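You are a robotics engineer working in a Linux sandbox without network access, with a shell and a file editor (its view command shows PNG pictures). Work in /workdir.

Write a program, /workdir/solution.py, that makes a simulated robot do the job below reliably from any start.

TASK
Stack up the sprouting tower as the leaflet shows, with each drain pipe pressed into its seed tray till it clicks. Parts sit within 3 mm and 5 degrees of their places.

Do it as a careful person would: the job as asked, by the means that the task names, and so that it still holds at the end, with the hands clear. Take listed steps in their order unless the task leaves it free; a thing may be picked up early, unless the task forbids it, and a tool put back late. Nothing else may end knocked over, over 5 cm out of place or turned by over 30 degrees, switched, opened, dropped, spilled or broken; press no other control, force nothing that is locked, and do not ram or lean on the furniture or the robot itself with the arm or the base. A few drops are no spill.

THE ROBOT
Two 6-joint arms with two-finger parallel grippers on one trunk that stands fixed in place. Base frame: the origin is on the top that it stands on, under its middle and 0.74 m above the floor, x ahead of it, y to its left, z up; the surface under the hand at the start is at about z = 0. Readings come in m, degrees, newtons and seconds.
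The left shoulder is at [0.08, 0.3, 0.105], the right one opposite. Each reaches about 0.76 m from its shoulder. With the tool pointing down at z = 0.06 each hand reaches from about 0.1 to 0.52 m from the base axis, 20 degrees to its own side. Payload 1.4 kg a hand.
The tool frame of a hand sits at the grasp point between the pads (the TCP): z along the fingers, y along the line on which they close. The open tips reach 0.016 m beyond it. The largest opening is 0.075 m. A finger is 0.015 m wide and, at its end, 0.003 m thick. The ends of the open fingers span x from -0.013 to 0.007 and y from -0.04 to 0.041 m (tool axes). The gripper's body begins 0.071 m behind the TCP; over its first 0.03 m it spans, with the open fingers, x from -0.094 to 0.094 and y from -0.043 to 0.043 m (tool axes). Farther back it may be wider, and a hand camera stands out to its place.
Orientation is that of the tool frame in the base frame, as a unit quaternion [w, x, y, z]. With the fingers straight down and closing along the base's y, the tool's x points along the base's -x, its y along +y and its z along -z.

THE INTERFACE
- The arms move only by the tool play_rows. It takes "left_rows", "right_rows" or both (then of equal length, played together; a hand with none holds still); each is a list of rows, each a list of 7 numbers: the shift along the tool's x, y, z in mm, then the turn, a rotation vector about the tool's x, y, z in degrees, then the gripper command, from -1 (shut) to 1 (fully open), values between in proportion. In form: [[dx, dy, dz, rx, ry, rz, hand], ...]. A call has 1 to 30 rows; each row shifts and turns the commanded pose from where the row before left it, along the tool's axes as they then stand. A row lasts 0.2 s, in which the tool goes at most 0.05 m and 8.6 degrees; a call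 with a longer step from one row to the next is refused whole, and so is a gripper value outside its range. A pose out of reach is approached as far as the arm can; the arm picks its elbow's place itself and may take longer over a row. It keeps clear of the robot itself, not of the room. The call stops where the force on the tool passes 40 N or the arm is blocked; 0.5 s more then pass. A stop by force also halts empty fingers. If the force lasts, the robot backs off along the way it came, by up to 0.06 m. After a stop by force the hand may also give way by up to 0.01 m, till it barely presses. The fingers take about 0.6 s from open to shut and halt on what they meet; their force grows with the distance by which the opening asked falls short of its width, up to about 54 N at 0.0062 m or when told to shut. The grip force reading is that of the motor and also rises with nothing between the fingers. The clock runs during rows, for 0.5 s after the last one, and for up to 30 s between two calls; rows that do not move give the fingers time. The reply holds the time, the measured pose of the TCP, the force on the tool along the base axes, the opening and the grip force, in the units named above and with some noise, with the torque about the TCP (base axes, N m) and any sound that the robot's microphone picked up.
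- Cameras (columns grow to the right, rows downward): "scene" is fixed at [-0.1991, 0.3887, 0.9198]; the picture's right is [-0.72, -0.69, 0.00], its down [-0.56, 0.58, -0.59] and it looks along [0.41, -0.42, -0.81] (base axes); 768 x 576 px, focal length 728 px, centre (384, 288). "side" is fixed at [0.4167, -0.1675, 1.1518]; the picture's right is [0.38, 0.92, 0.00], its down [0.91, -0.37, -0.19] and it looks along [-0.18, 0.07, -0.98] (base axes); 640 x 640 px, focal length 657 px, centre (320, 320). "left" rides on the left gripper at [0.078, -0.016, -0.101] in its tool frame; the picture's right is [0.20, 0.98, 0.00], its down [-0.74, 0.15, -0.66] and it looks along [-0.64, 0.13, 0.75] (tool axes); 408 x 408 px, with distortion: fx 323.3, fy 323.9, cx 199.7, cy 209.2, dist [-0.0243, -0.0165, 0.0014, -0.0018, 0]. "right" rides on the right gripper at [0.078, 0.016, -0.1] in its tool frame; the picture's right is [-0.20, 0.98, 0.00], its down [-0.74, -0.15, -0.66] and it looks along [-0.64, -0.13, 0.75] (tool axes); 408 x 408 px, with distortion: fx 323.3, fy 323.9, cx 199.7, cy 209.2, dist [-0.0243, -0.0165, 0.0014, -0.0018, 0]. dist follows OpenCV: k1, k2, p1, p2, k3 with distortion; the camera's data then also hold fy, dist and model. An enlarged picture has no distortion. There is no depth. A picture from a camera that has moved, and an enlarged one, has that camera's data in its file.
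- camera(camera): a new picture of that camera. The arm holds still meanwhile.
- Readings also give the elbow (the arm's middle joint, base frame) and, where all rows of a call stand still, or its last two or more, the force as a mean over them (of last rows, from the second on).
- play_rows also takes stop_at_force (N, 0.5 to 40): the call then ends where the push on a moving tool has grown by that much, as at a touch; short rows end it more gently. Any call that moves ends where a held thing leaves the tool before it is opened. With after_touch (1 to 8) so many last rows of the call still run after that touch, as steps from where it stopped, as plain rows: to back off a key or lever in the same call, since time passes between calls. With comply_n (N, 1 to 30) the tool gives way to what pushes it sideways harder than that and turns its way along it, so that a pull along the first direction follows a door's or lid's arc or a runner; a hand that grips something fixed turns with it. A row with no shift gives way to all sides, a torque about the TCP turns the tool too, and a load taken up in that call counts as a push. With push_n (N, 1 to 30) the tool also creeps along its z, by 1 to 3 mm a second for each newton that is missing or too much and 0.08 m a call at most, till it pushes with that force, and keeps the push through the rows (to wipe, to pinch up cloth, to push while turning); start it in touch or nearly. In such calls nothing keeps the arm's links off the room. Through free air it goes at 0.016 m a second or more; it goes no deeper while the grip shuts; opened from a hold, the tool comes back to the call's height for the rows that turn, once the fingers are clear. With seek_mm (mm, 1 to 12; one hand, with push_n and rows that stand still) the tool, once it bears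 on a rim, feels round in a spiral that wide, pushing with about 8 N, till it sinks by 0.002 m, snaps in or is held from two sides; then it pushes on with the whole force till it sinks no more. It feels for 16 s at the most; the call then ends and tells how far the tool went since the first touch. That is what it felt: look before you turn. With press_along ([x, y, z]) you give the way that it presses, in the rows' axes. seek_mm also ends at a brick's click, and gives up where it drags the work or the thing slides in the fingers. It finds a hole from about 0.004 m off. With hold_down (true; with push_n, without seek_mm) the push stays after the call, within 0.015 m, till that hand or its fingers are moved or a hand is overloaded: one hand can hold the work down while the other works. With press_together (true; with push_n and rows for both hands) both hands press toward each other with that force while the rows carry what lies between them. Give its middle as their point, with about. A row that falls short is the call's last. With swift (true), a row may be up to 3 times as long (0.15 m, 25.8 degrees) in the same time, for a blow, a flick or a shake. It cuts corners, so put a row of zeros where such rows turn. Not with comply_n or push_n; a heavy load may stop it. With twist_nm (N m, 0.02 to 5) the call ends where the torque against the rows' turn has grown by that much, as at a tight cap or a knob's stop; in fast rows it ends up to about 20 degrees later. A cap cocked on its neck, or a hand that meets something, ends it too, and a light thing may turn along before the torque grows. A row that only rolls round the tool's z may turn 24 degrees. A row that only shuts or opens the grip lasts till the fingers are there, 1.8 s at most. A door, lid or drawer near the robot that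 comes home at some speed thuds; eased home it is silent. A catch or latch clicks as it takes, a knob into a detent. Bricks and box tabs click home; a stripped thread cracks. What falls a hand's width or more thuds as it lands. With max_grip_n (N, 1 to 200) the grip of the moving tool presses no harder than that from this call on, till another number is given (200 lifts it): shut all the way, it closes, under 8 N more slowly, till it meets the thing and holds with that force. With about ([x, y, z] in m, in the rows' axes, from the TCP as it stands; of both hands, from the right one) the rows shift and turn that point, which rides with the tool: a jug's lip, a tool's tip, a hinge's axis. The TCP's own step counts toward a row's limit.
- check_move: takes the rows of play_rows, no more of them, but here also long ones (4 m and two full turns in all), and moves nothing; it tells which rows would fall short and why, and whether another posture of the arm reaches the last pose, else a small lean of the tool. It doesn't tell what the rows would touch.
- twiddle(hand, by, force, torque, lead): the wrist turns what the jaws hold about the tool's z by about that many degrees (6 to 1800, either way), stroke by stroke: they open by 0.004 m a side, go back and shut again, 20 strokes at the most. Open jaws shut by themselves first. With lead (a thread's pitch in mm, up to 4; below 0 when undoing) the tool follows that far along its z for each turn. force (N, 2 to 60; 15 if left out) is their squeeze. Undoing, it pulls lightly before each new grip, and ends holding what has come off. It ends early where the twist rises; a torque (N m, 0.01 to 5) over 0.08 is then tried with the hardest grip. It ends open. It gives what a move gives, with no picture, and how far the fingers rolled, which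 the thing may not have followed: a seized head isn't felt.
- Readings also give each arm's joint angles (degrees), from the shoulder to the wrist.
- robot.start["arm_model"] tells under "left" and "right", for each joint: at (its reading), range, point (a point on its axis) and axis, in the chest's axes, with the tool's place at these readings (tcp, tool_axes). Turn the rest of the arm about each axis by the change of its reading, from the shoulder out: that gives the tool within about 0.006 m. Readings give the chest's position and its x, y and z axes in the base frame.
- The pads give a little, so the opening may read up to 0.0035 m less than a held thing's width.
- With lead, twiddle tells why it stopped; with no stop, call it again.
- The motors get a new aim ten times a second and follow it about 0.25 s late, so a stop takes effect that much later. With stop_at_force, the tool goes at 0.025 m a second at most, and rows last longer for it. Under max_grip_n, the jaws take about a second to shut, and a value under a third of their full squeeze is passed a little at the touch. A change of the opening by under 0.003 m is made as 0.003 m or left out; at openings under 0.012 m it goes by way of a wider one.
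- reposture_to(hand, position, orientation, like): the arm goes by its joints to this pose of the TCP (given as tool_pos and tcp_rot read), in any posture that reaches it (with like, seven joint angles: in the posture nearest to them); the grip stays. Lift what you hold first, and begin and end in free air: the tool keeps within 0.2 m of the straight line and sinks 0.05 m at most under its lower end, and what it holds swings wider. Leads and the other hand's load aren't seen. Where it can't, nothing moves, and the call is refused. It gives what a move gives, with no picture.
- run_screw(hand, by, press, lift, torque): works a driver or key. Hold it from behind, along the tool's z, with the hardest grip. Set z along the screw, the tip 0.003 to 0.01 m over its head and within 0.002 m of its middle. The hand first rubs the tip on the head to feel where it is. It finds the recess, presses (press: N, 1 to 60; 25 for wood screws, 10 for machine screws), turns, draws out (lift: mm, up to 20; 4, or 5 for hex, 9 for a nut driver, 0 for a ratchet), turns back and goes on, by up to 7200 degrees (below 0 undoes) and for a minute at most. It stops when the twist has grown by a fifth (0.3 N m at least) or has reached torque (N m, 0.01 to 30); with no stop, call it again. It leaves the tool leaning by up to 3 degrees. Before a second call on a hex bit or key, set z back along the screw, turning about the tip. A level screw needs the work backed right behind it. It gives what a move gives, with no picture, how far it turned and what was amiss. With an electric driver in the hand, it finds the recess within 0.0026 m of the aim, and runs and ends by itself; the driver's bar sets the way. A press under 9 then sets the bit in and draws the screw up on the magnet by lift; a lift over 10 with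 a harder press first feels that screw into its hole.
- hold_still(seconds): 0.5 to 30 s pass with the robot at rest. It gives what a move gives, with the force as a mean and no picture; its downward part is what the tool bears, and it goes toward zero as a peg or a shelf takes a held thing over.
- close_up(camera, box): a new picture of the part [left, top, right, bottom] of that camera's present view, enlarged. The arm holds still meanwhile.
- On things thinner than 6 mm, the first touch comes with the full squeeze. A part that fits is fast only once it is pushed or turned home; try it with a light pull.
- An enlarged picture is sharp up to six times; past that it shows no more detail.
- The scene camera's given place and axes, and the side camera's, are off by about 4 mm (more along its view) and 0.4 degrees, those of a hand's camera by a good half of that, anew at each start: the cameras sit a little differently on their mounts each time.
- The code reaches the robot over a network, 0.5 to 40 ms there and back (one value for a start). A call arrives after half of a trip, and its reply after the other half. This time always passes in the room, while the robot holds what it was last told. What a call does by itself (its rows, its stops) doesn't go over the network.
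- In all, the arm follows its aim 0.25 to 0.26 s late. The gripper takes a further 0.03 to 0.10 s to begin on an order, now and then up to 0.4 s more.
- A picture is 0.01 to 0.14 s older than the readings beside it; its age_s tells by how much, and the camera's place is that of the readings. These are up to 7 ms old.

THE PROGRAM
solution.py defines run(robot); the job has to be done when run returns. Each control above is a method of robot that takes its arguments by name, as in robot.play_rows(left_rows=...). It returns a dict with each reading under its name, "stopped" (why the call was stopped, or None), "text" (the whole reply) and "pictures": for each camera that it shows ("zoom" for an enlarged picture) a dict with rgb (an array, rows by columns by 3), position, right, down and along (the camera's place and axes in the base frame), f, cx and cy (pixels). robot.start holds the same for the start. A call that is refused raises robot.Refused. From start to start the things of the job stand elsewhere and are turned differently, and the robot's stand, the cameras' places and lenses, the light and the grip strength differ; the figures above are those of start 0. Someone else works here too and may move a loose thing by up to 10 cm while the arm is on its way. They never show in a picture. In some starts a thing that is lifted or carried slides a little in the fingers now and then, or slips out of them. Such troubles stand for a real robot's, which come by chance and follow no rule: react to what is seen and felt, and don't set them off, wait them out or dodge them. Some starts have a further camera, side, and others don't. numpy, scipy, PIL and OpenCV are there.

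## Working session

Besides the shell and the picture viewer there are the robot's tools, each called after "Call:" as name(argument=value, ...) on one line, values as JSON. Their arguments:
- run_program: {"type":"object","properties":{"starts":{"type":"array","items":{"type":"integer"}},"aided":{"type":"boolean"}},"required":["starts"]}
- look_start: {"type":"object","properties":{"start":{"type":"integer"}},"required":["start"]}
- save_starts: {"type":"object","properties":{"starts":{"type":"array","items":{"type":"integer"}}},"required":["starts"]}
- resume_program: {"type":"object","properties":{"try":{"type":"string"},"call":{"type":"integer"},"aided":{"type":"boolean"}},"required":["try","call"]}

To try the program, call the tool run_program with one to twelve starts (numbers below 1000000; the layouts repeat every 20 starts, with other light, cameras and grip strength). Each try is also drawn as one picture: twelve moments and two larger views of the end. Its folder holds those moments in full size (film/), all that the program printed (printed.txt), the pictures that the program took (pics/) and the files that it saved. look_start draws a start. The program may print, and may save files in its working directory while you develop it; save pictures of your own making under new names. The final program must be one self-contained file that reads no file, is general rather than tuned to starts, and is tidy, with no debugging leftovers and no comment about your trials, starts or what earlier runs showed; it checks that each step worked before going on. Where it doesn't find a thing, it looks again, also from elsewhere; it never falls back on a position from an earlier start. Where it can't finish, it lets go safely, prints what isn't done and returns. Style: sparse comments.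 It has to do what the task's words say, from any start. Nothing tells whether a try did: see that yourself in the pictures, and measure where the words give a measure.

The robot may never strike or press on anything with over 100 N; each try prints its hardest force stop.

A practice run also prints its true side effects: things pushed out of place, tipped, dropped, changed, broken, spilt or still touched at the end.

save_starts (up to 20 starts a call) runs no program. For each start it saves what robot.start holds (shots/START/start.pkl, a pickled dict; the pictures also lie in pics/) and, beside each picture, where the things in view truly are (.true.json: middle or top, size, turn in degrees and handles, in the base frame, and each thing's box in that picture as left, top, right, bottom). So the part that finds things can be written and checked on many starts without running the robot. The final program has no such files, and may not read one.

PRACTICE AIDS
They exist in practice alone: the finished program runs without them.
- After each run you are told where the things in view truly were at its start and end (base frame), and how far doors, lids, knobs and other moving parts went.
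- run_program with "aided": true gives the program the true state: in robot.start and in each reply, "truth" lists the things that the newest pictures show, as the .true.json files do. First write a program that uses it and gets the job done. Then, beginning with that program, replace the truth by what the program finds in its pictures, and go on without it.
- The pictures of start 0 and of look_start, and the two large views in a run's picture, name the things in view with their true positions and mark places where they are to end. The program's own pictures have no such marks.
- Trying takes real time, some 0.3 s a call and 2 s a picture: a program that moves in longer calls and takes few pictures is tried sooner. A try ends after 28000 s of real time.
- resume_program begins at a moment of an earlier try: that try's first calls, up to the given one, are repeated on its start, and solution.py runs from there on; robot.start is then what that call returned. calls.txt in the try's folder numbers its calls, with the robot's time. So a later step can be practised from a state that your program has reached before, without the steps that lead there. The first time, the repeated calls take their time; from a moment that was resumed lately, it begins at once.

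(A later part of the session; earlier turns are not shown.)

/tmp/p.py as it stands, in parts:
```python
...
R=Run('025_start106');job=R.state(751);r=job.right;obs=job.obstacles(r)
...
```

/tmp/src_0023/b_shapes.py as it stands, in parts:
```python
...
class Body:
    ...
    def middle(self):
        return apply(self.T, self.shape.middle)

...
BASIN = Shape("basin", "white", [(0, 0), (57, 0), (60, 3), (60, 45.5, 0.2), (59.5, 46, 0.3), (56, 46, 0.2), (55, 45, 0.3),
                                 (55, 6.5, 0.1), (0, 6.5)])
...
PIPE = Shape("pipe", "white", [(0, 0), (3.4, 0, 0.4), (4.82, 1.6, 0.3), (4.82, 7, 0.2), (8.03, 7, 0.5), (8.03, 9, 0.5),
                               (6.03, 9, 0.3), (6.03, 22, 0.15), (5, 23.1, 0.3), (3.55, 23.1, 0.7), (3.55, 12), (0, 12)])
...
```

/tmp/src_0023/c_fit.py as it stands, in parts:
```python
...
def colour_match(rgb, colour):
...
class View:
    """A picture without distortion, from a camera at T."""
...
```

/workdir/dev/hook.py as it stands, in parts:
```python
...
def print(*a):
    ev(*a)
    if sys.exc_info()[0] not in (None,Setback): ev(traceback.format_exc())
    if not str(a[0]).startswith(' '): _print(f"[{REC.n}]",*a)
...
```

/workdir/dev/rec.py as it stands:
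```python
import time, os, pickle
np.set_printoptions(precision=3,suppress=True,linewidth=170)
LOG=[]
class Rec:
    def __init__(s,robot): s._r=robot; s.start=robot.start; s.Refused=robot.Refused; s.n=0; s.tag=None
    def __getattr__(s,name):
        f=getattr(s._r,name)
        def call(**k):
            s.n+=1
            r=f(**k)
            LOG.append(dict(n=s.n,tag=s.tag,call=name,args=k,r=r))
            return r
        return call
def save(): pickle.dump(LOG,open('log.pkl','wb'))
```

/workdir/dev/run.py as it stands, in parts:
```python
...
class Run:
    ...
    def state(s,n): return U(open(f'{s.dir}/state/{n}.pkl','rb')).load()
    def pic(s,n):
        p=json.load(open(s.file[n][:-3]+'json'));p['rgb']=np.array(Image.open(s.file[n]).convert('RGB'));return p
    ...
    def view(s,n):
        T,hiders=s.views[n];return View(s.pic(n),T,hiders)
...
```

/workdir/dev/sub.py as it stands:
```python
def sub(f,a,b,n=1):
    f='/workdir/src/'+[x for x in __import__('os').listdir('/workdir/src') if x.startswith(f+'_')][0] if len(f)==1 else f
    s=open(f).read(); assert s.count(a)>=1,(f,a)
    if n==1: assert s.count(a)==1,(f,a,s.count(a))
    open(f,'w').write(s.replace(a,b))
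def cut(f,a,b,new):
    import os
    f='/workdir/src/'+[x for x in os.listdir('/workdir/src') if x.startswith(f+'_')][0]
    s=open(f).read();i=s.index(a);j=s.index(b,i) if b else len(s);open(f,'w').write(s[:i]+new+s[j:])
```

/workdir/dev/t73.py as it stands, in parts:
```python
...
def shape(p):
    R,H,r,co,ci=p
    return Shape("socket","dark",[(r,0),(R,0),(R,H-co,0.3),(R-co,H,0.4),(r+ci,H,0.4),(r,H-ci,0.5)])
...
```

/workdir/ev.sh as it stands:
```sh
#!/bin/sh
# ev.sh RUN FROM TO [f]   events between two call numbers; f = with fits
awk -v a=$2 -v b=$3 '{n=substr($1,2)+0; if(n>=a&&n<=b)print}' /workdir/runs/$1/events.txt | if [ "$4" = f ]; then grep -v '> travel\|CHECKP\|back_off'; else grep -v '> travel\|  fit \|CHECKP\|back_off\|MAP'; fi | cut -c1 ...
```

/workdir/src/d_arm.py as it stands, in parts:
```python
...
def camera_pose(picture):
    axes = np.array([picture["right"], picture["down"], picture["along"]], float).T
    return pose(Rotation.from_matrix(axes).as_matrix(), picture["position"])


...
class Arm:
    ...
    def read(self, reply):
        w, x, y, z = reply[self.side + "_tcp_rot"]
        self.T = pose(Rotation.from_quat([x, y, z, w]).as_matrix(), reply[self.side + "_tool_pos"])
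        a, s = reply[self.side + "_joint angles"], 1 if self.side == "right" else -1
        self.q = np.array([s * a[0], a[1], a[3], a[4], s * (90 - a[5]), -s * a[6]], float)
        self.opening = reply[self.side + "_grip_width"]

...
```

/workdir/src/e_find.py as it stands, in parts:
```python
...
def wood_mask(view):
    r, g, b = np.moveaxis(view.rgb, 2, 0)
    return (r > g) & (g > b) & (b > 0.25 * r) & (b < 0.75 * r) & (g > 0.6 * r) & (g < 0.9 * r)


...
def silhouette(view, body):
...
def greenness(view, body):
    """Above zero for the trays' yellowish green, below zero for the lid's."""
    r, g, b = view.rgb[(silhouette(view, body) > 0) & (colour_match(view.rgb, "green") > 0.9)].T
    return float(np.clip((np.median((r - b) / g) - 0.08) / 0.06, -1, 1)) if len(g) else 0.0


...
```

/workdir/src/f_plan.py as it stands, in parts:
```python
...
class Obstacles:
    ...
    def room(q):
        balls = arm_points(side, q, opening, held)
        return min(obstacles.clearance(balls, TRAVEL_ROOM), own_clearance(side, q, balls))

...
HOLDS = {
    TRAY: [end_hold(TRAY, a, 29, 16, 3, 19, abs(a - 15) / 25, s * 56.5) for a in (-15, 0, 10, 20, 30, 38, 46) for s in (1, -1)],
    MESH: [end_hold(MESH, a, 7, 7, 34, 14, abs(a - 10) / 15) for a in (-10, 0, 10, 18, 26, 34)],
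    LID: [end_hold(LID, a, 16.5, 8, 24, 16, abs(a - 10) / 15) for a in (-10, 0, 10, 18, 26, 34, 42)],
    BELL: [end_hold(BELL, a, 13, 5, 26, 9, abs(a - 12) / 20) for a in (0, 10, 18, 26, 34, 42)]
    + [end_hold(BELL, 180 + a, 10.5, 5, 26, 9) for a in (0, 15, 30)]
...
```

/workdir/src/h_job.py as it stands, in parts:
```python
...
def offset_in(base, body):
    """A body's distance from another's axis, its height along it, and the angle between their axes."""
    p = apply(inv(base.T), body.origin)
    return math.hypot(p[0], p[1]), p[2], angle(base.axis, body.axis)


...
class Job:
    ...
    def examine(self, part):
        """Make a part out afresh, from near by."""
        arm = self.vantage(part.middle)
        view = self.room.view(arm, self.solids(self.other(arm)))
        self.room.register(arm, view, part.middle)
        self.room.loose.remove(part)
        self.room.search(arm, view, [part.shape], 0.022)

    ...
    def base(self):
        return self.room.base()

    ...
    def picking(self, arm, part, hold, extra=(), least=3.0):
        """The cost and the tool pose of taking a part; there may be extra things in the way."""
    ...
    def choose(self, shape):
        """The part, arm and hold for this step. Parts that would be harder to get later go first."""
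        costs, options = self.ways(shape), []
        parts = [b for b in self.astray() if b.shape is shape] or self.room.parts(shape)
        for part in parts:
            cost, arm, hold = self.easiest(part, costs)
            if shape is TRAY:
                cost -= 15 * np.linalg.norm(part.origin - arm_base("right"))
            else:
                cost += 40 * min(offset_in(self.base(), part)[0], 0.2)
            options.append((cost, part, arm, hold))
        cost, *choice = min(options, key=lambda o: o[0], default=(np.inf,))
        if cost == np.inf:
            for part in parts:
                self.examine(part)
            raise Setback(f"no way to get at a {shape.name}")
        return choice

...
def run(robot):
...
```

```bash
cd /workdir && cat src/f_plan.py && cat dev/run.py && cat show.py && sed -n 275,290p src/h_job.py
```

```text
# ---------------------------------------------------------------- planning

JOINT_WEIGHT = np.array([1.0, 1.0, 0.8, 0.5, 0.4, 0.3])
TRAVEL_ROOM = 0.02


@functools.lru_cache(maxsize=None)
def hand_points(side, opening_mm):
    """Balls that cover a hand, in its tool frame. They swell with the distance from the tips, as the doubt does."""
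    balls = []
    for z in (16, 13, 9, 4, -2, -10, -18, -26, -34, -46, -60):
        x0, x1, y0, y1 = (np.interp(-z, -FINGER[:, 0], FINGER[:, k]) for k in range(1, 5))
        xs = np.linspace(x0, x1, min(7, 2 + int((x1 - x0) / 6)))
        balls += [(x, s * (opening_mm / 2 + y), z, 0) for x in xs for y in (y0, y1) for s in (1, -1)]
    balls += [(x, y, z, 0) for x in np.linspace(-95, 8, 6) for y in np.linspace(-52, 52, 5) for z in (-66, -95)]
    balls += [(-44, 0, z, 40) for z in (-110, -140, -170, -200)]
    y = -16 if side == "left" else 16
    balls += [(x, y * x / 87, -112, 9) for x in (10, 25, 40, 55, 70)] + [(87, y, -108, 19)]
    balls = np.array(balls, float) * 1e-3
    balls[:, 3] += 0.05 * np.maximum(np.linalg.norm(balls[:, :3] - [0, 0, 0.016], axis=1) - 0.02, 0)
    return balls


def arm_points(side, q, opening, held=None):
    T, joints = forward(side, q)
    balls = hand_points(side, round(opening * 1e3))
    if held is not None:
        rings = apply(held.T, held.shape.rings(24 if held.extent > 0.03 else 8))
        balls = np.vstack([balls, np.c_[rings, np.zeros(len(rings))]])
    links = np.vstack([np.linspace(joints[2], joints[3], 6), np.linspace(joints[3], joints[4], 3), joints[5]])
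    return np.vstack([np.c_[apply(T, balls[:, :3]), balls[:, 3]], np.c_[links, np.full(10, 0.055)]])


class Obstacles:
    def __init__(self, solids):
        self.solids = list(solids)
        self.middles = np.array([s.middle for s in self.solids]).reshape(-1, 3)
        self.extents = np.array([s.extent for s in self.solids])

    def clearance(self, balls, enough):
        near = cdist(self.middles, balls[:, :3]) - self.extents[:, None] - balls[:, 3] < enough
        for k in np.flatnonzero(near.any(1)):
            enough = min(enough, (self.solids[k].distance(balls[near[k], :3]) - balls[near[k], 3]).min())
        return enough

    def hide(self, eye, point):
        """How much of what lies round a point the large things hide from an eye."""
        points = point + np.array([(0, 0, 0), (1, 0, 0), (0, 1, 0), (-1, 0, 0), (0, -1, 0)]) * 0.008
        hidden = np.zeros(len(points), bool)
        for solid in self.solids:
            if solid.extent > 0.03 and solid.distance(point[None])[0] > 0.005:
                hidden |= solid.first_hit(eye, points) < 1
        return hidden.mean()


def own_clearance(side, q, balls):
    """How far a hand keeps from its own arm's foot and upper arm."""
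    _, joints = forward(side, q)
    links = np.vstack([np.linspace(arm_base(side), joints[0], 3), np.linspace(joints[0], joints[1], 7)])
    return (cdist(links, balls[:-10, :3]) - balls[:-10, 3]).min() - 0.05


def find_path(side, start, goal, opening, held, obstacles, rng):
    """Corners of a path between two postures that keeps clear, or None."""
    def room(q):
        balls = arm_points(side, q, opening, held)
        return min(obstacles.clearance(balls, TRAVEL_ROOM), own_clearance(side, q, balls))

    ends = [(forward(side, q)[0][:3, 3], room(q) - 0.002) for q in (start, goal)]
    if ends[1][1] < 0:
        return None

    def clear(q):
        p = forward(side, q)[0][:3, 3]
        return room(q) >= min([TRAVEL_ROOM] + [r + 0.25 * max(np.linalg.norm(p - e) - 0.01, 0) for e, r in ends])

    def passable(a, b):
        n = int(np.abs((b - a) * JOINT_WEIGHT).max() / 1.5) + 1
        return all(clear(a + (b - a) * k / n) for k in sorted(range(1, n), key=lambda k: -(k & -k)))

    nodes, known = [start, goal], {}
    for spread, tries in ((0, 1), (0.4, 60), (0.8, 80), (1.3, 200), (2.0, 400)):
        for _ in range(120 if spread else 0):
            q = start + (goal - start) * np.clip(rng.uniform(-0.3, 1.3), 0, 1)
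            q = np.clip(q + spread * rng.normal([0, -8, -8, 0, 0, 0], [10, 14, 16, 14, 8, 12]), Q_LOW + 4, Q_HIGH - 4)
            if np.abs(inverse(side, forward(side, q)[0])[0] - q).max() < 0.1 and q[2] > 38 and clear(q):
                nodes.append(q)
        cost = cdist(nodes * JOINT_WEIGHT, nodes * JOINT_WEIGHT) + 8.0
        for _ in range(tries):
            for (a, b), ok in known.items():
                cost[a, b] = cost[b, a] = cost[a, b] if ok else np.inf
            before = dijkstra(cost, indices=1, return_predecessors=True)[1]
            if before[0] < 0:
                break
            route = [0]
            while route[-1] != 1:
                route.append(before[route[-1]])
            for a, b in zip(route, route[1:]):
                if (a, b) not in known:
                    known[a, b] = passable(nodes[a], nodes[b])
                if not known[a, b]:
                    break
            else:
                return [nodes[k] for k in route]


def within_reach(side, T, margin=4.0):
    """This pose, or the one leaning outward from it by as little as lets the arm get there."""
    across = heading(bearing(T[:3, 3] - arm_base(side)) - 90)
    for lean in range(0, 46, 3):
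        leaning = pose(rot(across, lean) @ T[:3, :3], T[:3, 3])
        if inverse(side, leaning)[1] > margin:
            return leaning


def finger_chord(direction, depth):
    """The two ends of the line across a finger's face, that far behind its foremost point in a direction (mm)."""
    edge = np.vstack([FINGER[:, [1, 3, 0]], FINGER[::-1, [2, 3, 0]]]) * [1, 0, 1]
    level = edge @ direction - (FINGER[0, 0] * direction[2] + max(FINGER[0, 1:3] * direction[0])) + depth
    ends = [a + (b - a) * s / (s - t) for a, b, s, t in zip(edge, np.roll(edge, -1, 0), level, np.roll(level, -1)) if (s > 0) != (t > 0)]
    return np.array(ends[:2])


class Hold:
    """A way to take a part: `body` is where it lies in the tool's frame.

    Held so, a part can be put on its seat ("place"), be handed to the other arm ("pass"), or only be moved ("shift").
    """

    def __init__(self, body, width, play, use, cost):
        self.body, self.use, self.cost = body, use, cost
        self.width, self.opening = width * 1e-3, (width + play) * 1e-3


def slanted(slant):
    """The axes of a part that lies in the fingers' plane, so many degrees from pointing at the wrist."""
    return rot([0, 1, 0], 180 + slant)


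def end_hold(shape, slant, tips, level, width, play, cost=0.0, aside=0.0):
    """From one end, with the tips at the height `tips` and the axis through the middle of the pads `level` behind them."""
    R, way = slanted(slant), 1 if abs(slant) < 90 else -1
    origin = finger_chord(-way * R[:, 2], level).mean(0) + [0, aside, 0] - R[:, 2] * (tips + way * level)
    return Hold(Body(shape, pose(R, origin * 1e-3)), width, play, "place" if way > 0 else "pass", cost)


def side_hold(shape, slant, edge, depth, width, play, cost=0.0):
    """From the side, with the tips `depth` past the axis and the fingers reaching up to the height `edge`."""
    R = slanted(slant)
    ends = finger_chord(R[:, 0] * np.sign(R[2, 0]), depth)
    origin = ends[(ends @ R[:, 2]).argmax()] - R[:, 2] * edge
    return Hold(Body(shape, pose(R, origin * 1e-3)), width, play, "pass", cost)


def skew_hold(shape, slant, skew, height, depth, cost):
    """From the side at any height, and askew to the fingers, which turn the part straight as they shut."""
    R = slanted(slant)
    inward = R[:, 0] * np.sign(R[2, 0])
    R = rot(inward, skew) @ R
    T = pose(R, (finger_chord(inward, depth).mean(0) - R[:, 2] * height) * 1e-3)
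    skin = [heading(a) * r + UP * z for r, z in np.linspace(shape.a, shape.b, 10).reshape(-1, 2) for a in range(0, 360, 30)]
    x, y, z = apply(T, skin).T * 1e3
    y = y[(z < FINGER[0, 0] + 1) & (x < FINGER[0, 2] + 1) & (x > np.interp(-z, -FINGER[:, 0], FINGER[:, 1]) - 1)]
    return Hold(Body(shape, translation([0, -(y.min() + y.max()) / 2e3, 0]) @ T), np.ptp(y), 7, "shift", cost)


def shift_holds(shape, heights, depth):
    slants = [s * a for a in (45, 60, 75, 90, 105, 120, 135) for s in (1, -1)]
    across = [skew_hold(shape, a, skew, height, depth, k + abs(skew) / 10)
              for k, height in enumerate(heights) for a in slants for skew in (0, 15, -15, 30, -30)]
    lengthwise = [skew_hold(shape, -90, s * 90 + skew, shape.high * 500, depth - 0.5, 1 + abs(skew) / 5) for s in (1, -1) for skew in (0, 14, -14)]
    return across + lengthwise


HOLDS = {
    TRAY: [end_hold(TRAY, a, 29, 16, 3, 19, abs(a - 15) / 25, s * 56.5) for a in (-15, 0, 10, 20, 30, 38, 46) for s in (1, -1)],
    MESH: [end_hold(MESH, a, 7, 7, 34, 14, abs(a - 10) / 15) for a in (-10, 0, 10, 18, 26, 34)],
    LID: [end_hold(LID, a, 16.5, 8, 24, 16, abs(a - 10) / 15) for a in (-10, 0, 10, 18, 26, 34, 42)],
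    BELL: [end_hold(BELL, a, 13, 5, 26, 9, abs(a - 12) / 20) for a in (0, 10, 18, 26, 34, 42)]
    + [end_hold(BELL, 180 + a, 10.5, 5, 26, 9) for a in (0, 15, 30)]
    + [side_hold(BELL, a, 11, 8, 26, 9) for a in (-105, -90, -75, 90, 105, 120)] + shift_holds(BELL, (12,), 6),
    PIPE: [end_hold(PIPE, a, tips, 6, 12, 10, abs(a - 11) / 6 + (tips - 11.5) / 2) for a in (5, 11, 17, 24) for tips in (11.5, 13.5, 15)]
    + [end_hold(PIPE, 180 + a, 6, 3, 9.6, 9) for a in (0, 12, 24)]
    + [side_hold(PIPE, a, 10.5, 4.5, 16, 7, abs(a + 92) / 25 if a < 0 else 2) for a in (-115, -102, -92, -82, -70, 110, 122, 133)]
    + shift_holds(PIPE, (11, 20, 5), 3.8),
}


def way_out(body):
    """The direction in which a resting part is lifted."""
    return body.axis * np.sign(body.axis[2]) if abs(body.axis[2]) > 0.9 else UP


def best_pose(side, held, body, way, lifts, opening, things, supports, step=10, least=3.0, eye=None):
    """The best tool pose for having `held` (in the tool's frame) where `body` is, coming in along `way`.

    The tool must get there, and to the first of the `lifts` before it, with no change of lean and with `least` degrees
    left to each joint. An eye on the tool must see the body on the way. Gives (cost, pose).
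    """
    y = np.cross(UP, body.axis) if abs(body.axis[2]) < 0.9 else np.cross(body.axis, [1.0, 0, 0])
    level = pose(np.c_[unit(np.cross(y, body.axis)), unit(y), body.axis], body.origin)
    cheapest, back = (np.inf, None), inv(held.T)
    for spin in range(0, 360, step):
        T = level @ pose(rot(UP, spin), 0) @ back
        q, margin = inverse(side, T)
        if margin > least:
            margin = min(margin, inverse(side, shifted(T, way * lifts[0]))[1])
        cost = 12 / max(margin, 1) + max(6 - margin, 0) + (q[4] / 45) ** 2 + (q[5] / 120) ** 2
        if margin < least or abs(q[4]) > 75 or cost >= cheapest[0]:
            continue
        balls = arm_points(side, q, opening)
        if supports.clearance(balls, 0.002) < 0.0012 or own_clearance(side, q, balls) < 0.005:
            continue
        room = 0.008
        for lift in (0, *lifts):
            room = things.clearance(balls + [*way * lift, 0], room)
        if room > 0.0005 and (eye is None or things.hide(apply(T, eye) + way * 0.02, body.middle) < 0.3):
            cost += 3 * (1 - room / 0.008) ** 2 + (0 if eye is None else 8 * things.hide(apply(T, eye), body.middle))
            cheapest = min(cheapest, (cost, T), key=lambda b: b[0])
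    return cheapest
exec(open('/workdir/dev/load.py').read())
import json,re,sys
from PIL import Image
SHAPES={s.name:s for s in (BASIN,TRAY,PIPE,MESH,BELL,LID,SOCKET,HUB,*STACKS)}
class FakeRobot:
    Refused=RuntimeError
class U(pickle.Unpickler):
    def persistent_load(s,p):
        return FakeRobot() if p[0]=='robot' else SHAPES[p[1]] if p[0]=='shape' else globals()[p[1]] if p[0]=='class' else HOLDS[SHAPES[p[1]]][p[2]]
class Run:
    def __init__(s,name):
        s.dir=glob.glob(f'/workdir/runs/{name}')[0]
        calls=[int(l.split()[0]) for l in open(s.dir+'/calls.txt') if 'close_up' in l]
        files=sorted(glob.glob(s.dir+'/pics/*_zoom.png'),key=lambda f:int(os.path.basename(f).split('_')[0]))
        s.file=dict(zip(calls[len(calls)-len(files):],files))
        s.log=pickle.load(open(s.dir+'/log.pkl','rb'))
        if os.path.exists(s.dir+'/fits.pkl'): s.views,s.fits=U(open(s.dir+'/fits.pkl','rb')).load()
    def state(s,n): return U(open(f'{s.dir}/state/{n}.pkl','rb')).load()
    def pic(s,n):
        p=json.load(open(s.file[n][:-3]+'json'));p['rgb']=np.array(Image.open(s.file[n]).convert('RGB'));return p
    def reply(s,n): return [e for e in s.log if e['n']<=n][-1]['r']
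    def view(s,n):
        T,hiders=s.views[n];return View(s.pic(n),T,hiders)
    def hand_view(s,n,arm,blind=None):
        p=s.pic(n);arm.read(s.reply(n));arm.T=camera_pose(p)@inv(arm.given_mount)
        return View(p,arm.T@arm.mount,hand_solids(arm.T,arm.opening,arm.blind if blind is None else blind))
def wire(view,solids,im,scale=2,col=(0,255,255)):
    for c in solids:
        uv=view.project(c.points[view.depth(c.points)>0.02])*scale
        if len(uv)>2: cv2.polylines(im,[cv2.convexHull(np.clip(uv,-9000,9000).astype(np.int32))],True,col,1,cv2.LINE_AA)
    return im
def bright(view,g=0.6):
    return cv2.resize((255*(view.rgb[:,:,::-1]/255)**g).astype(np.uint8),None,fx=2,fy=2,interpolation=cv2.INTER_CUBIC)
def joints(R,side,a,b):
    for e in R.log:
        if a<=e['n']<=b and (side+'_rows' in e['args'] or e['args'].get('hand')==side):
            r=e['r']; rows=np.array(e['args'].get(side+'_rows',[[0]*7]))
            print(e['n'],len(rows),np.round(rows[:,:6].sum(0),1),np.round(np.array(r[side+'_tool_pos'])*1e3,1),np.round(np.array(r[side+'_joint angles'])[[0,1,3,4,5,6]],1),r[side+'_ft_force'],r[side+'_grip_width'])
import sys,glob,cv2,numpy as np,os
# show.py COLS SIZE run:n[,n..] ...   fit overlays (or the plain picture) of those calls
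cols,size=int(sys.argv[1]),int(sys.argv[2]);ims=[]
for a in sys.argv[3:]:
    run,ns=a.split(':');d=glob.glob(f'/workdir/runs/{run}')[0]
    calls=[int(l.split()[0]) for l in open(d+'/calls.txt') if 'close_up' in l]
    files=sorted(glob.glob(d+'/pics/*_zoom.png'),key=lambda f:int(os.path.basename(f).split('_')[0]))
    F=dict(zip(calls[len(calls)-len(files):],files))
    for n in ns.split(','):
        k=int(''.join(c for c in n if c.isdigit()));w=''.join(c for c in n if c.isalpha())
        fs=[] if w=='raw' else sorted(glob.glob(f'{d}/fit/{k:04d}_{w}*.jpg'))
        im=cv2.imread(fs[0] if fs else F[k])
        if not fs: cv2.putText(im,str(k),(4,14),0,0.5,(0,255,255),1)
        ims.append(cv2.resize(im,(size,size),interpolation=cv2.INTER_AREA if im.shape[0]>size else cv2.INTER_CUBIC))
while len(ims)%cols: ims.append(ims[0]*0)
cv2.imwrite('/tmp/m.png',np.vstack([np.hstack(ims[i:i+cols]) for i in range(0,len(ims),cols)]))
        seat = body_at(held.shape, base.at(height + release - 0.001), base.axis)
        lifts = (entry - release + 0.006, entry + 0.025)
        cost, T = best_pose(arm.side, held, seat, base.axis, lifts, opening, Obstacles(things), Obstacles(supports), least=least)
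        if T is not None and held.shape is PIPE:
            lever = jacobian(arm.side, inverse(arm.side, T)[0], seat.origin)[2, 3:5] * 180 / math.pi
            cost += (np.linalg.norm(lever) / 0.025) ** 2
        return cost, T

    def picking(self, arm, part, hold, extra=(), least=3.0):
        """The cost and the tool pose of taking a part; there may be extra things in the way."""
        body = part.moved(translation(arm.offset))
        things, supports = self.surroundings(arm, [part])
        things += [b.moved(translation(arm.offset)) for b in extra]
        lifts = (0.012 if part.middle[2] > 0.05 else min(0.02, 1.3 * part.extent), 0.035, 0.05)
        return best_pose(arm.side, hold.body, body, way_out(body), lifts, hold.opening, Obstacles(things), Obstacles(supports),
                         least=least, eye=arm.mount[:3, 3] if part.shape.small else None)
```

```bash
cd /workdir && ls runs/026_start135/fit | head -30 | tr '\n' ' '; head -12 runs/026_start135/events.txt | cut -c1-250; python3 show.py 4 320 026_start135:$(ls runs/026_start135/fit | grep -i "lid\|tray" | head -8 | sed 's/_/ /;s/.jpg//' | awk '{printf "%d%s,",$1,$2}' | sed 's/,$//') 026_start122:72,75,76,76raw
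```

```text
0031_lid.jpg 0031_tray.jpg 0032_lid.jpg 0032_tray.jpg 0033_lid.jpg 0033_tray.jpg 0034_lid.jpg 0034_tray.jpg 0035_basin.jpg 0035_mesh.jpg 0036_basin.jpg 0036_mesh.jpg 0037_basin.jpg 0037_mesh.jpg 0038_basin.jpg 0038_mesh.jpg 0039_basin.jpg 0039_mesh.jpg 0040_bell.jpg 0041_bell.jpg 0042_bell.jpg 0043_pipe.jpg 0044_pipe.jpg 0045_pipe.jpg 0047_lid.jpg 0047_tray.jpg 0048_lid.jpg 0048_tray.jpg 0050_lid.jpg 0050_tray.jpg [0 0s] > back_off
[1 0s] keys ['stopped', 'text', '1.00 times; it has an f, cx and cy of its own', 'truth', 'pictures']
[2 1s] > calibrate left
[4 5s]     TRUE feeder@[0.326 0.54  0.038]/0
[7 9s]     TRUE jar@[0.179 0.535 0.022]/0
[8 11s]     TRUE jar@[0.097 0.535 0.022]/0
[13 23s] > calibrate right
[29 54s] > survey {<<run_path>.Shape o <function Job.prepar
[87 142s] < survey None cpu 14.8
[87 142s] MAP (lid@[0.441 0.244 0.027]/11,53 tray@[0.438 0.035 0.033]/1,75 mesh@[ 0.437 -0.315  0.017]/0,6 mesh@[ 0.232 -0.488  0.017]/0,80 mesh@[ 0.51  -0.472  0.016]/8,0 bell@[0.287 0.127 0.021]/1,67 bell@[ 0.215 -0.01   0.013]/93,-178 bell@[0.213 
[87 142s] CHECKPOINT add 87
[87 142s] > back_offTraceback (most recent call last):
  File "/workdir/show.py", line 12, in <module>
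    im=cv2.imread(fs[0] if fs else F[k])
                                   ~^^^
KeyError: 75
```

View /tmp/m.png

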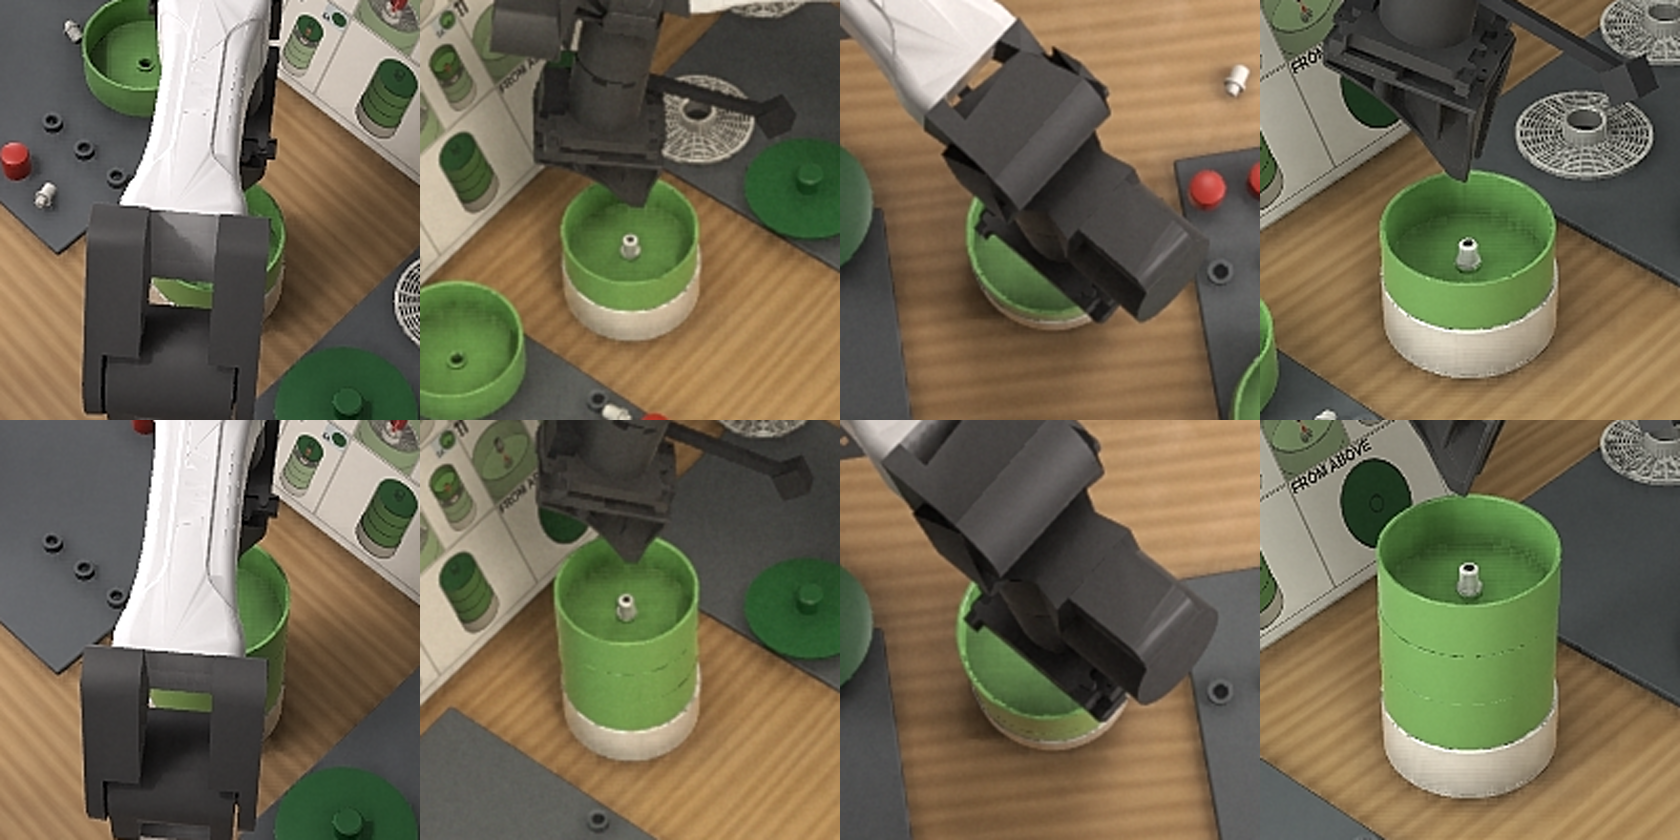

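```bash
cd /workdir && ls runs/026_start122/fit | awk -F_ '$1>=68 && $1<=85' | tr '\n' ' '; W=200 ./ev.sh 026_start122 68 85 f; python3 show.py 4 400 026_start135:31lid,31tray,32lid,32tray,33lid,33tray,34lid,34tray 026_start122:71raw,72,76,76raw
```

```text
0072_pipe.jpg 0073_basin.jpg 0076_pipe.jpg 0079_pipe.jpg 0081_pipe.jpg 0082_pipe.jpg 0083_pipe.jpg 0084_pipe.jpg 0085_pipe.jpg [68 96s]     TRUE feeder@[0.276 0.59  0.038]/0
[70 101s] > sight left pipe@[0.256 0.024 0.008]/99,167
[72 101s]      fit sight pipe 0.36 n246 d1.55 moved [ 2.4 -1.2 -8.6] 4.1
[72 101s]      fit sight pipe 0.73 n94 d2.31 moved [ 2.3 -1.1 -8.6] 4.1
[72 101s]      fit sight pipe 0.42 n246 d0.78 moved [ 0.2 -0.2 -0.1] 0.1
[72 101s]      fit sight pipe 0.42 n246 d0.79 moved [ 0.2 -0.2 -0.1] 0.1
[72 101s]      fit sight pipe 0.30 n177 d0.88 moved [ 0.1 -0.1 -0.1] 0.2
[72 101s]      fit sight pipe 0.78 n93 d0.93 moved [ 0.1 -0.1 -0.1] 0.1
[72 101s]      fit sight pipe 0.78 n93 d0.93 moved [ 0.1 -0.1 -0.1] 0.1
[72 101s]      fit sight pipe 0.49 n81 d0.94 moved [ 0.1 -0.1 -0.1] 0.2
[72 101s] < sight pipe@[ 0.258  0.023 -0.001]/97,171 cpu 0.6
[73 101s]      fit anchor basin 0.64 n346 d0.40 moved [ 5.9 -1.2 -1.4] 2.9
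[73 101s]      fit anchor basin 0.65 n346 d0.38 moved [ 0.1 -0.1 -0.1] 0.0
[74 103s] > close_in left pipe@[ 0.258  0.023 -0.001]/97,171
[76 107s]      fit close_in pipe 0.29 n148 d1.69 moved [-0.3 -3.1  5.3] 1.3
[76 107s] Setback: the pipe is not where it was
[77 109s] > survey (tray) <function Job.advanc
[85 109s] < survey None cpu 3.4
[85 109s] > choose tray
[85 109s] < choose (tray@[0.259 0.241 0.032]/0,128 right hold11) cpu 0.3
[85 109s] > fetch tray@[0.259 0.241 0.032]/0,128 right
```

View /tmp/m.png

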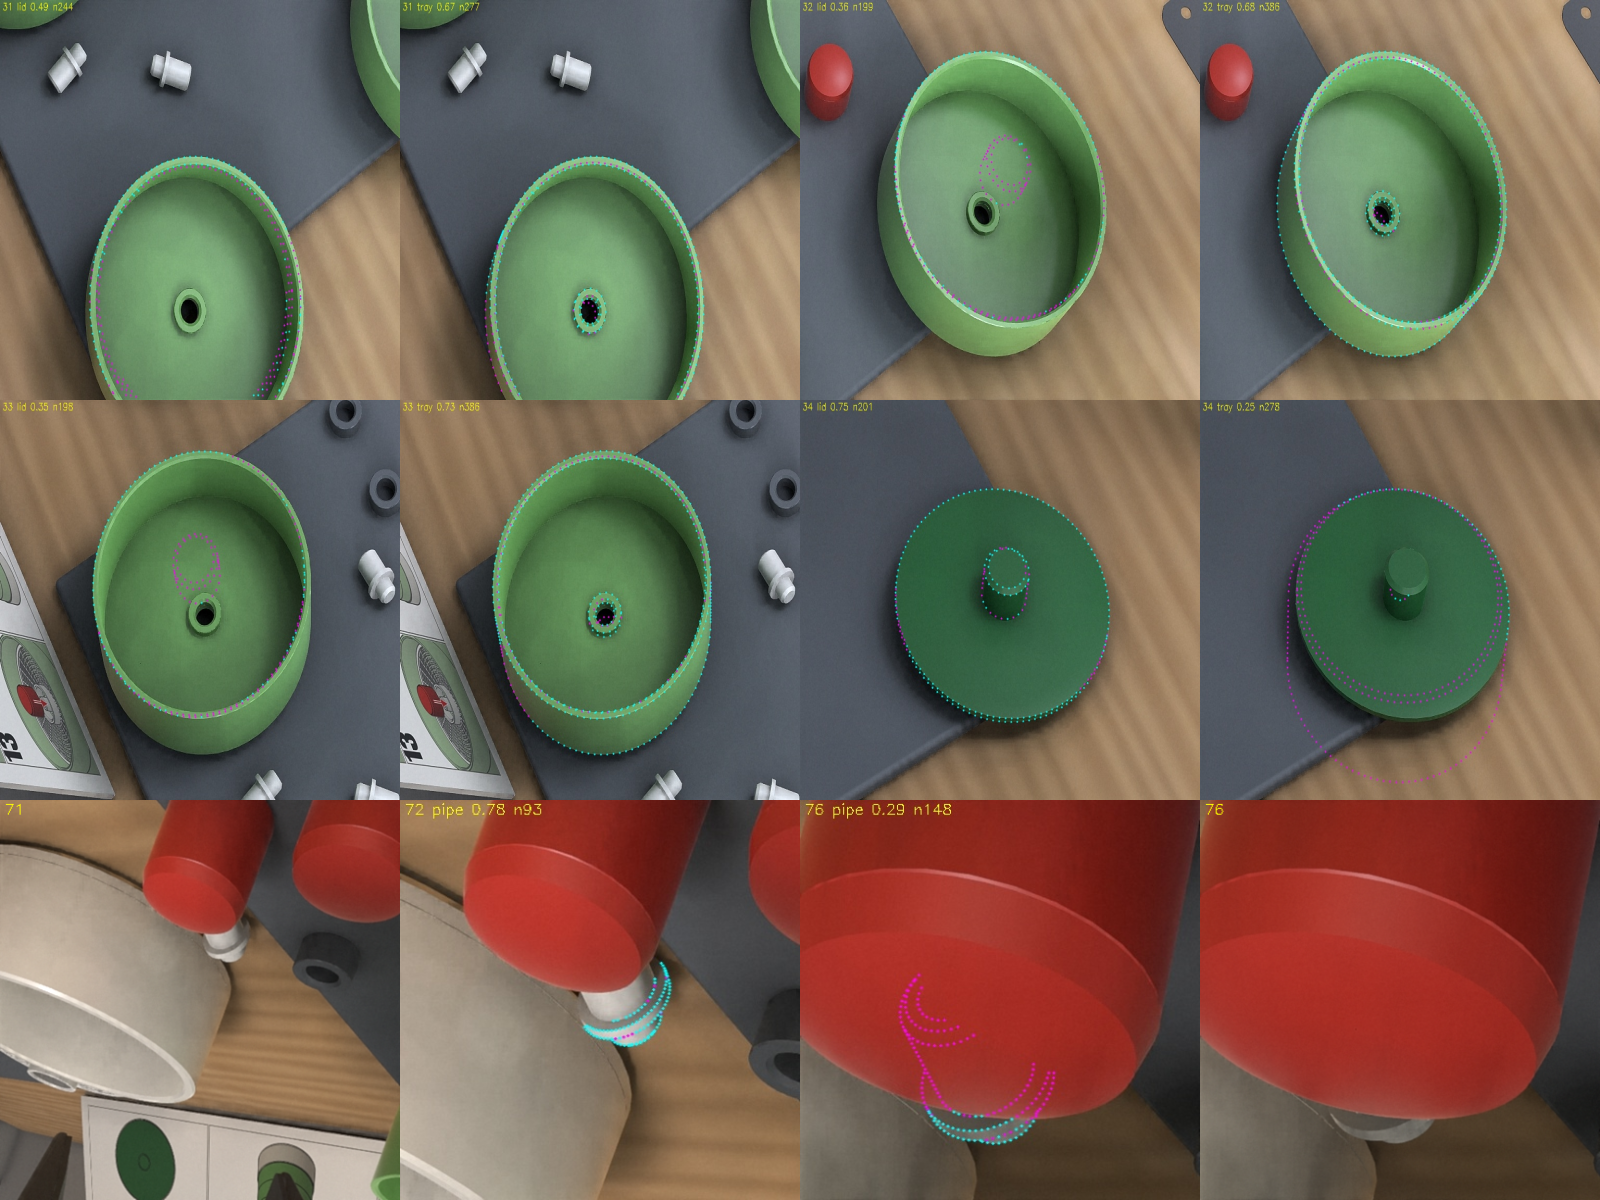

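```bash
cd /workdir && cat dev/load.py; ls runs | sed 's/_.*//' | uniq -c | tr '\n' ' '; for d in runs/0*_start{2,22,42,62,82,102}; do echo $d; grep -a "fetch pipe\|Setback\|set_down" $d/events.txt 2>/dev/null | cut -c1-110 | head -12; done 2>/dev/null | tail -60
```

```text
import glob
for _f in sorted(glob.glob('/workdir/src/[a-y]_*.py'))+['/workdir/dev/rec.py','/workdir/dev/draw.py','/workdir/dev/plot.py']: exec(compile(open(_f).read(),_f,'exec'))
      1 002       1 003       2 004       1 005       1 006      10 007       2 008       2 009       4 010       6 011      10 012       6 013       4 014       2 015       2 016       6 017       8 018      11 019      12 020       8 021       7 022      12 023      12 024      12 025      12 026 runs/012_start2
runs/011_start22
runs/018_start42
[24 44s] Setback: the right arm stopped: stopped in row 10 (right hand): the arm was blocked; the commanded po
[48 92s] Setback: the right arm stopped: stopped in row 12 (right hand): the arm was blocked (forearm on somet
[72 138s] Setback: the right arm stopped: stopped in row 12 (right hand): the arm was blocked (forearm on some
[100 138s] > fetch pipe@[0.272 0.076 0.016]/99,-142 left
[102 160s] Setback: the right arm stopped: stopped in row 6 (right hand): the arm was blocked (forearm on some
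[106 160s] > fetch pipe@[0.272 0.076 0.016]/99,-142 right
[124 188s] > set_down right
[132 202s] > fetch pipe@[0.251 0.019 0.008]/100,167 left
[135 214s] Setback: the right arm stopped: stopped in row 13 (right hand): the arm was blocked (forearm on som
[143 214s] > fetch pipe@[0.251 0.019 0.008]/100,167 right
[165 247s] > set_down right
[175 275s] Setback: the right arm stopped: stopped in row 17 (right hand): the arm was blocked (forearm on som
runs/019_start62
[61 91s] > fetch pipe@[0.271 0.079 0.016]/98,-142 right
[87 123s] > set_down right
[94 138s] > fetch pipe@[0.251 0.023 0.008]/98,168 left
[104 163s] Setback: the pipe has gone from its place
[109 163s] > fetch pipe@[0.25  0.025 0.008]/99,168 right
[118 192s] Setback: the pipe lies otherwise than thought
[120 192s] > fetch pipe@[0.244 0.022 0.008]/96,171 right
[149 221s] > set_down right
[149 221s] Setback: no place to put the pipe down
[151 221s] > set_down right
[151 221s] Setback: no place to put the pipe down
[153 221s] > set_down right
runs/020_start82
[42 45s] > fetch pipe@[0.274 0.068 0.016]/98,-142 right
[94 108s] > set_down right
[101 123s] > fetch pipe@[0.254 0.011 0.007]/99,168 left
[125 168s] > set_down left
[196 264s] > fetch pipe@[0.269 0.132 0.019]/0,-13 right
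[417 456s] > fetch pipe@[ 0.398 -0.045  0.008]/98,-165 right
[435 477s] > set_down right
[491 544s] > fetch pipe@[ 0.14  -0.125  0.008]/98,-165 left
[744 810s] > set_down left
[815 900s] > fetch pipe@[ 0.37  -0.246  0.016]/98,-168 right
runs/025_start102
[45 45s] > fetch pipe@[0.257 0.011 0.007]/99,168 left
[73 93s] > set_down left
[81 109s] > fetch pipe@[0.276 0.068 0.015]/98,-141 right
[130 167s] Setback: the fingers did not get round the pipe
[135 170s] > fetch pipe@[0.276 0.068 0.015]/97,-139 left
[161 212s] > set_down left
[229 308s] > fetch pipe@[ 0.16  -0.02   0.008]/98,90 left
[463 538s] > fetch pipe@[ 0.395 -0.081  0.008]/98,-150 right
[489 562s] Setback: the pipe is not where it was
[492 564s] > fetch pipe@[ 0.395 -0.081  0.008]/96,-153 left
[511 597s] > set_down left
[511 597s] Setback: no place to put the pipe down
```

```bash
cd /workdir && cat > /tmp/g1.py <<'EOF'
exec(open('/workdir/dev/run.py').read())
import glob
rows=[]
for d in sorted(glob.glob('/workdir/runs/02[0-6]_*')):
    try: R=Run(os.path.basename(d))
    except Exception as e: continue
    ns=sorted({int(os.path.basename(f)[:4]) for f in glob.glob(d+'/fit/*_lid.jpg')} & {int(os.path.basename(f)[:4]) for f in glob.glob(d+'/fit/*_tray.jpg')})
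    for n in ns:
        if n>110 or n not in R.file: continue
        p=R.pic(n);v=View(p,camera_pose(p),[])
        h,w=v.rgb.shape[:2];c=v.rgb[h//4:-h//4,w//4:-w//4];g=c[colour_match(c,'green')>0.9]
        if len(g)<0.3*c.shape[0]*c.shape[1]: continue
        wm=wood_mask(v)
        rows.append((d[-12:],n,np.median(g,0),np.median(v.rgb[wm],0) if wm.sum()>300 else np.zeros(3),wm.mean()))
pickle.dump(rows,open('/tmp/g1.pkl','wb'))
print(len(rows))
a=np.array([[(r[2][0]-r[2][2])/r[2][1],r[2][0]/r[2][1],r[2][2]/r[2][1],r[2][1]/max(r[3][1],1),(r[3][0]-r[3][2])/max(r[3][1],1),r[3][0]/max(r[3][1],1),r[3][2]/max(r[3][1],1)] for r in rows])
im=np.full((600,1200,3),255,np.uint8)
for x in a:
    cv2.circle(im,(int(x[1]*600),int(600-x[2]*600)),2,(0,0,0),-1)
    if x[5]>0: cv2.circle(im,(600+int(x[1]/x[5]*600),int(600-x[2]/x[6]*400)),2,(0,0,255),-1)
cv2.imwrite('/tmp/m.png',im)
for k in range(5): print(np.histogram(a[:,k][a[:,3]<5],20))
EOF
python3 /tmp/g1.py
```

```text
341
(array([ 5,  8, 12, 12, 11, 15, 16,  4,  1,  3,  1,  9, 22, 38, 40, 46, 43, 41, 10,  4]), array([-0.156, -0.135, -0.113, -0.091, -0.07 , -0.048, -0.026, -0.005,  0.017,  0.039,  0.06 ,  0.082,  0.104,  0.125,  0.147,  0.169,  0.19 ,  0.212,  0.233,  0.255,
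        0.277], dtype=float32))
(array([ 1,  3, 12, 22, 26, 11,  7,  1,  0,  1,  4,  7, 33, 60, 85, 30, 19, 14,  4,  1]), array([0.427, 0.446, 0.466, 0.485, 0.505, 0.524, 0.544, 0.563, 0.583, 0.602, 0.622, 0.641, 0.661, 0.68 , 0.699, 0.719, 0.738, 0.758, 0.777, 0.797, 0.816], dtype=float32))
(array([ 3, 13, 24, 44, 40, 36, 39, 45, 24, 21, 24,  7,  5,  3,  3,  0,  0,  6,  3,  1]), array([0.462, 0.474, 0.486, 0.499, 0.511, 0.523, 0.535, 0.548, 0.56 , 0.572, 0.585, 0.597, 0.609, 0.622, 0.634, 0.646, 0.659, 0.671, 0.683, 0.696, 0.708], dtype=float32))
(array([ 3,  0,  0,  1,  5,  2,  9, 25, 22, 16, 20, 15, 12, 46, 78, 55, 23,  5,  1,  3]), array([0.502, 0.54 , 0.578, 0.616, 0.654, 0.692, 0.731, 0.769, 0.807, 0.845, 0.883, 0.921, 0.959, 0.997, 1.035, 1.073, 1.111, 1.149, 1.187, 1.225, 1.263], dtype=float32))
(array([ 1,  1,  5, 10,  9, 12, 21, 32, 22, 33, 34, 36, 33, 39, 34,  8,  6,  2,  2,  1]), array([0.391, 0.412, 0.433, 0.453, 0.474, 0.495, 0.516, 0.537, 0.558, 0.578, 0.599, 0.62 , 0.641, 0.662, 0.683, 0.704, 0.724, 0.745, 0.766, 0.787, 0.808], dtype=float32))
```

View /tmp/m.png

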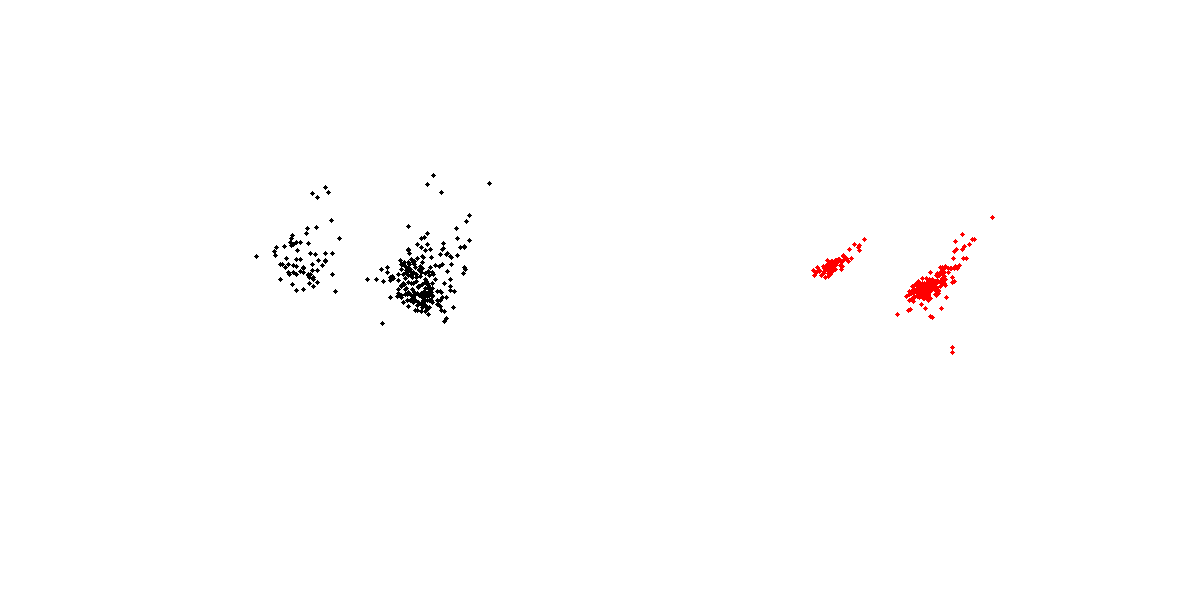

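```bash
cd /workdir && cat > /tmp/p2.py <<'EOF'
import sys
sys.path.insert(0,'/workdir/dev')
from sub import sub, cut
sub('e', '''    r, g, b = view.rgb[(silhouette(view, body) > 0) & (colour_match(view.rgb, "green") > 0.9)].T
    return float(np.clip((np.median((r - b) / g) - 0.08) / 0.06, -1, 1)) if len(g) else 0.0''',
'''    r, g, _ = view.rgb[(silhouette(view, body) > 0) & (colour_match(view.rgb, "green") > 0.9)].T
    return float(np.clip((np.median(r / g) - 0.6) / 0.1, -1, 1)) if len(g) else 0.0''')
sub('h', '''            for part in parts:
                self.examine(part)
''', '''            for part in parts or [b for b in self.room.loose if (b.shape.colour, b.shape.small) == (shape.colour, shape.small)]:
                self.examine(part)
''')
EOF
python3 /tmp/p2.py; cat > /tmp/h1.py <<'EOF'
exec(open('/workdir/dev/run.py').read())
import time
R=Run('026_start122')
for n in (35,143,368,646,749):
    J=R.state(n)
    ps=[b for b in J.room.loose if b.shape is PIPE and abs(b.middle[1]-0.012)<0.01]
    if not ps: ps=[p0]; J.room.loose.append(p0)
    p=p0=ps[0]
    print(n,len(J.room.tower),p.middle,'gap',offset_in(J.base(),p)[0]-BASIN.radius)
    for arm in J.arms:
        t=time.time()
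        o=[(J.picking(arm,p,h)[0]+h.cost,k,h.use) for k,h in enumerate(HOLDS[PIPE])]
        print('  ',arm.side,[(round(c,1),k,u) for c,k,u in sorted(o)[:6] if c<np.inf],sum(c<np.inf for c,_,_ in o),round(time.time()-t,1))
print([ (s.middle) for s in J.room.sockets],J.room.plates['tray board'][0][:3,3],BASIN.radius,len(HOLDS[PIPE]))
EOF
python3 /tmp/h1.py; sed -n 1,60p src/b_shapes.py | head -5; grep -n "^FINGER" -A6 src/*.py; grep -n "^PIPE\|^BELL\|^BASIN" -A2 src/b_shapes.py
```

```text
35 1 [0.251 0.012 0.008] gap 0.015918366552550273
   left [(np.float64(8.0), 182, 'shift')] 1 0.6
   right [(np.float64(8.6), 234, 'shift'), (np.float64(10.4), 207, 'shift')] 2 0.7
143 2 [0.251 0.012 0.008] gap 0.015918366552550273
   left [(np.float64(7.1), 182, 'shift')] 1 0.7
   right [] 0 0.7
368 5 [0.251 0.012 0.008] gap 0.01576509350970315
   left [] 0 0.7
   right [] 0 0.7
646 9 [0.251 0.012 0.008] gap 0.01576509350970315
   left [] 0 0.7
   right [] 0 0.7
749 10 [0.251 0.012 0.008] gap 0.01576509350970315
   left [] 0 0.7
   right [] 0 0.8
[array([0.268, 0.133, 0.013]), array([0.268, 0.089, 0.013]), array([0.267, 0.045, 0.013])] [0.31  0.162 0.   ] 0.06 239


# ---------------------------------------------------------------- shapes

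class Shape:
src/b_shapes.py:181:FINGER = np.array([(16, -5, 7, 0, 2.5), (-10, -30, 7, 0, 7), (-33, -50, 7, 0.5, 17), (-46, -76, 7, 1, 25), (-62, -94, 7, 1, 26)])
src/b_shapes.py:182:FINGER_PIECES = [Convex([(x * 1e-3, y * 1e-3, s[0] * 1e-3) for s in pair for x in s[1:3] for y in s[3:5]])
src/b_shapes.py-183-                 for pair in zip(FINGER, FINGER[1:])]
src/b_shapes.py-184-PALM = box((-0.096, 0.008), (-0.05, 0.05), (-0.09, -0.06))
src/b_shapes.py-185-MOTORS = box((-0.08, -0.008), (-0.036, 0.036), (-0.21, -0.09))
src/b_shapes.py-186-CAMERA_MOUNT = box((0.0, 0.1), (-0.03, 0.03), (-0.125, -0.095))
src/b_shapes.py-187-
src/b_shapes.py-188-
201:BASIN = Shape("basin", "white", [(0, 0), (57, 0), (60, 3), (60, 45.5, 0.2), (59.5, 46, 0.3), (56, 46, 0.2), (55, 45, 0.3),
202-                                 (55, 6.5, 0.1), (0, 6.5)])
203-TRAY_OUTLINE = [(5, 0), (51.5, 0, 0.1), (53.5, 2, 0.1), (53.5, 8), (58, 8), (58, 48, 0.4), (55.6, 48, 0.3), (55, 47.2, 0.2),
--
206:PIPE = Shape("pipe", "white", [(0, 0), (3.4, 0, 0.4), (4.82, 1.6, 0.3), (4.82, 7, 0.2), (8.03, 7, 0.5), (8.03, 9, 0.5),
207-                               (6.03, 9, 0.3), (6.03, 22, 0.15), (5, 23.1, 0.3), (3.55, 23.1, 0.7), (3.55, 12), (0, 12)])
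208-MESH = Shape("mesh", "white", [(13.7, 0), (53.5, 0, 0.2), (53.5, 5, 0.2), (17, 5), (17, 18, 0.5), (14.9, 18, 0.2), (13.7, 16.8, 0.3)])
--
210:BELL = Shape("bell", "red", [(0, 0), (0, 22), (10.7, 22), (10.7, 0.8, 0.3), (13.05, 0.8, 0.3), (13.05, 21.9, 0.3), (11.95, 25, 0.3),
211-                             (0, 25)])
212-STACKS = [Shape("stack", "green", [(5, 8 - 40 * n), (58, 8 - 40 * n), *TRAY_OUTLINE[5:]]) for n in range(3)]
```

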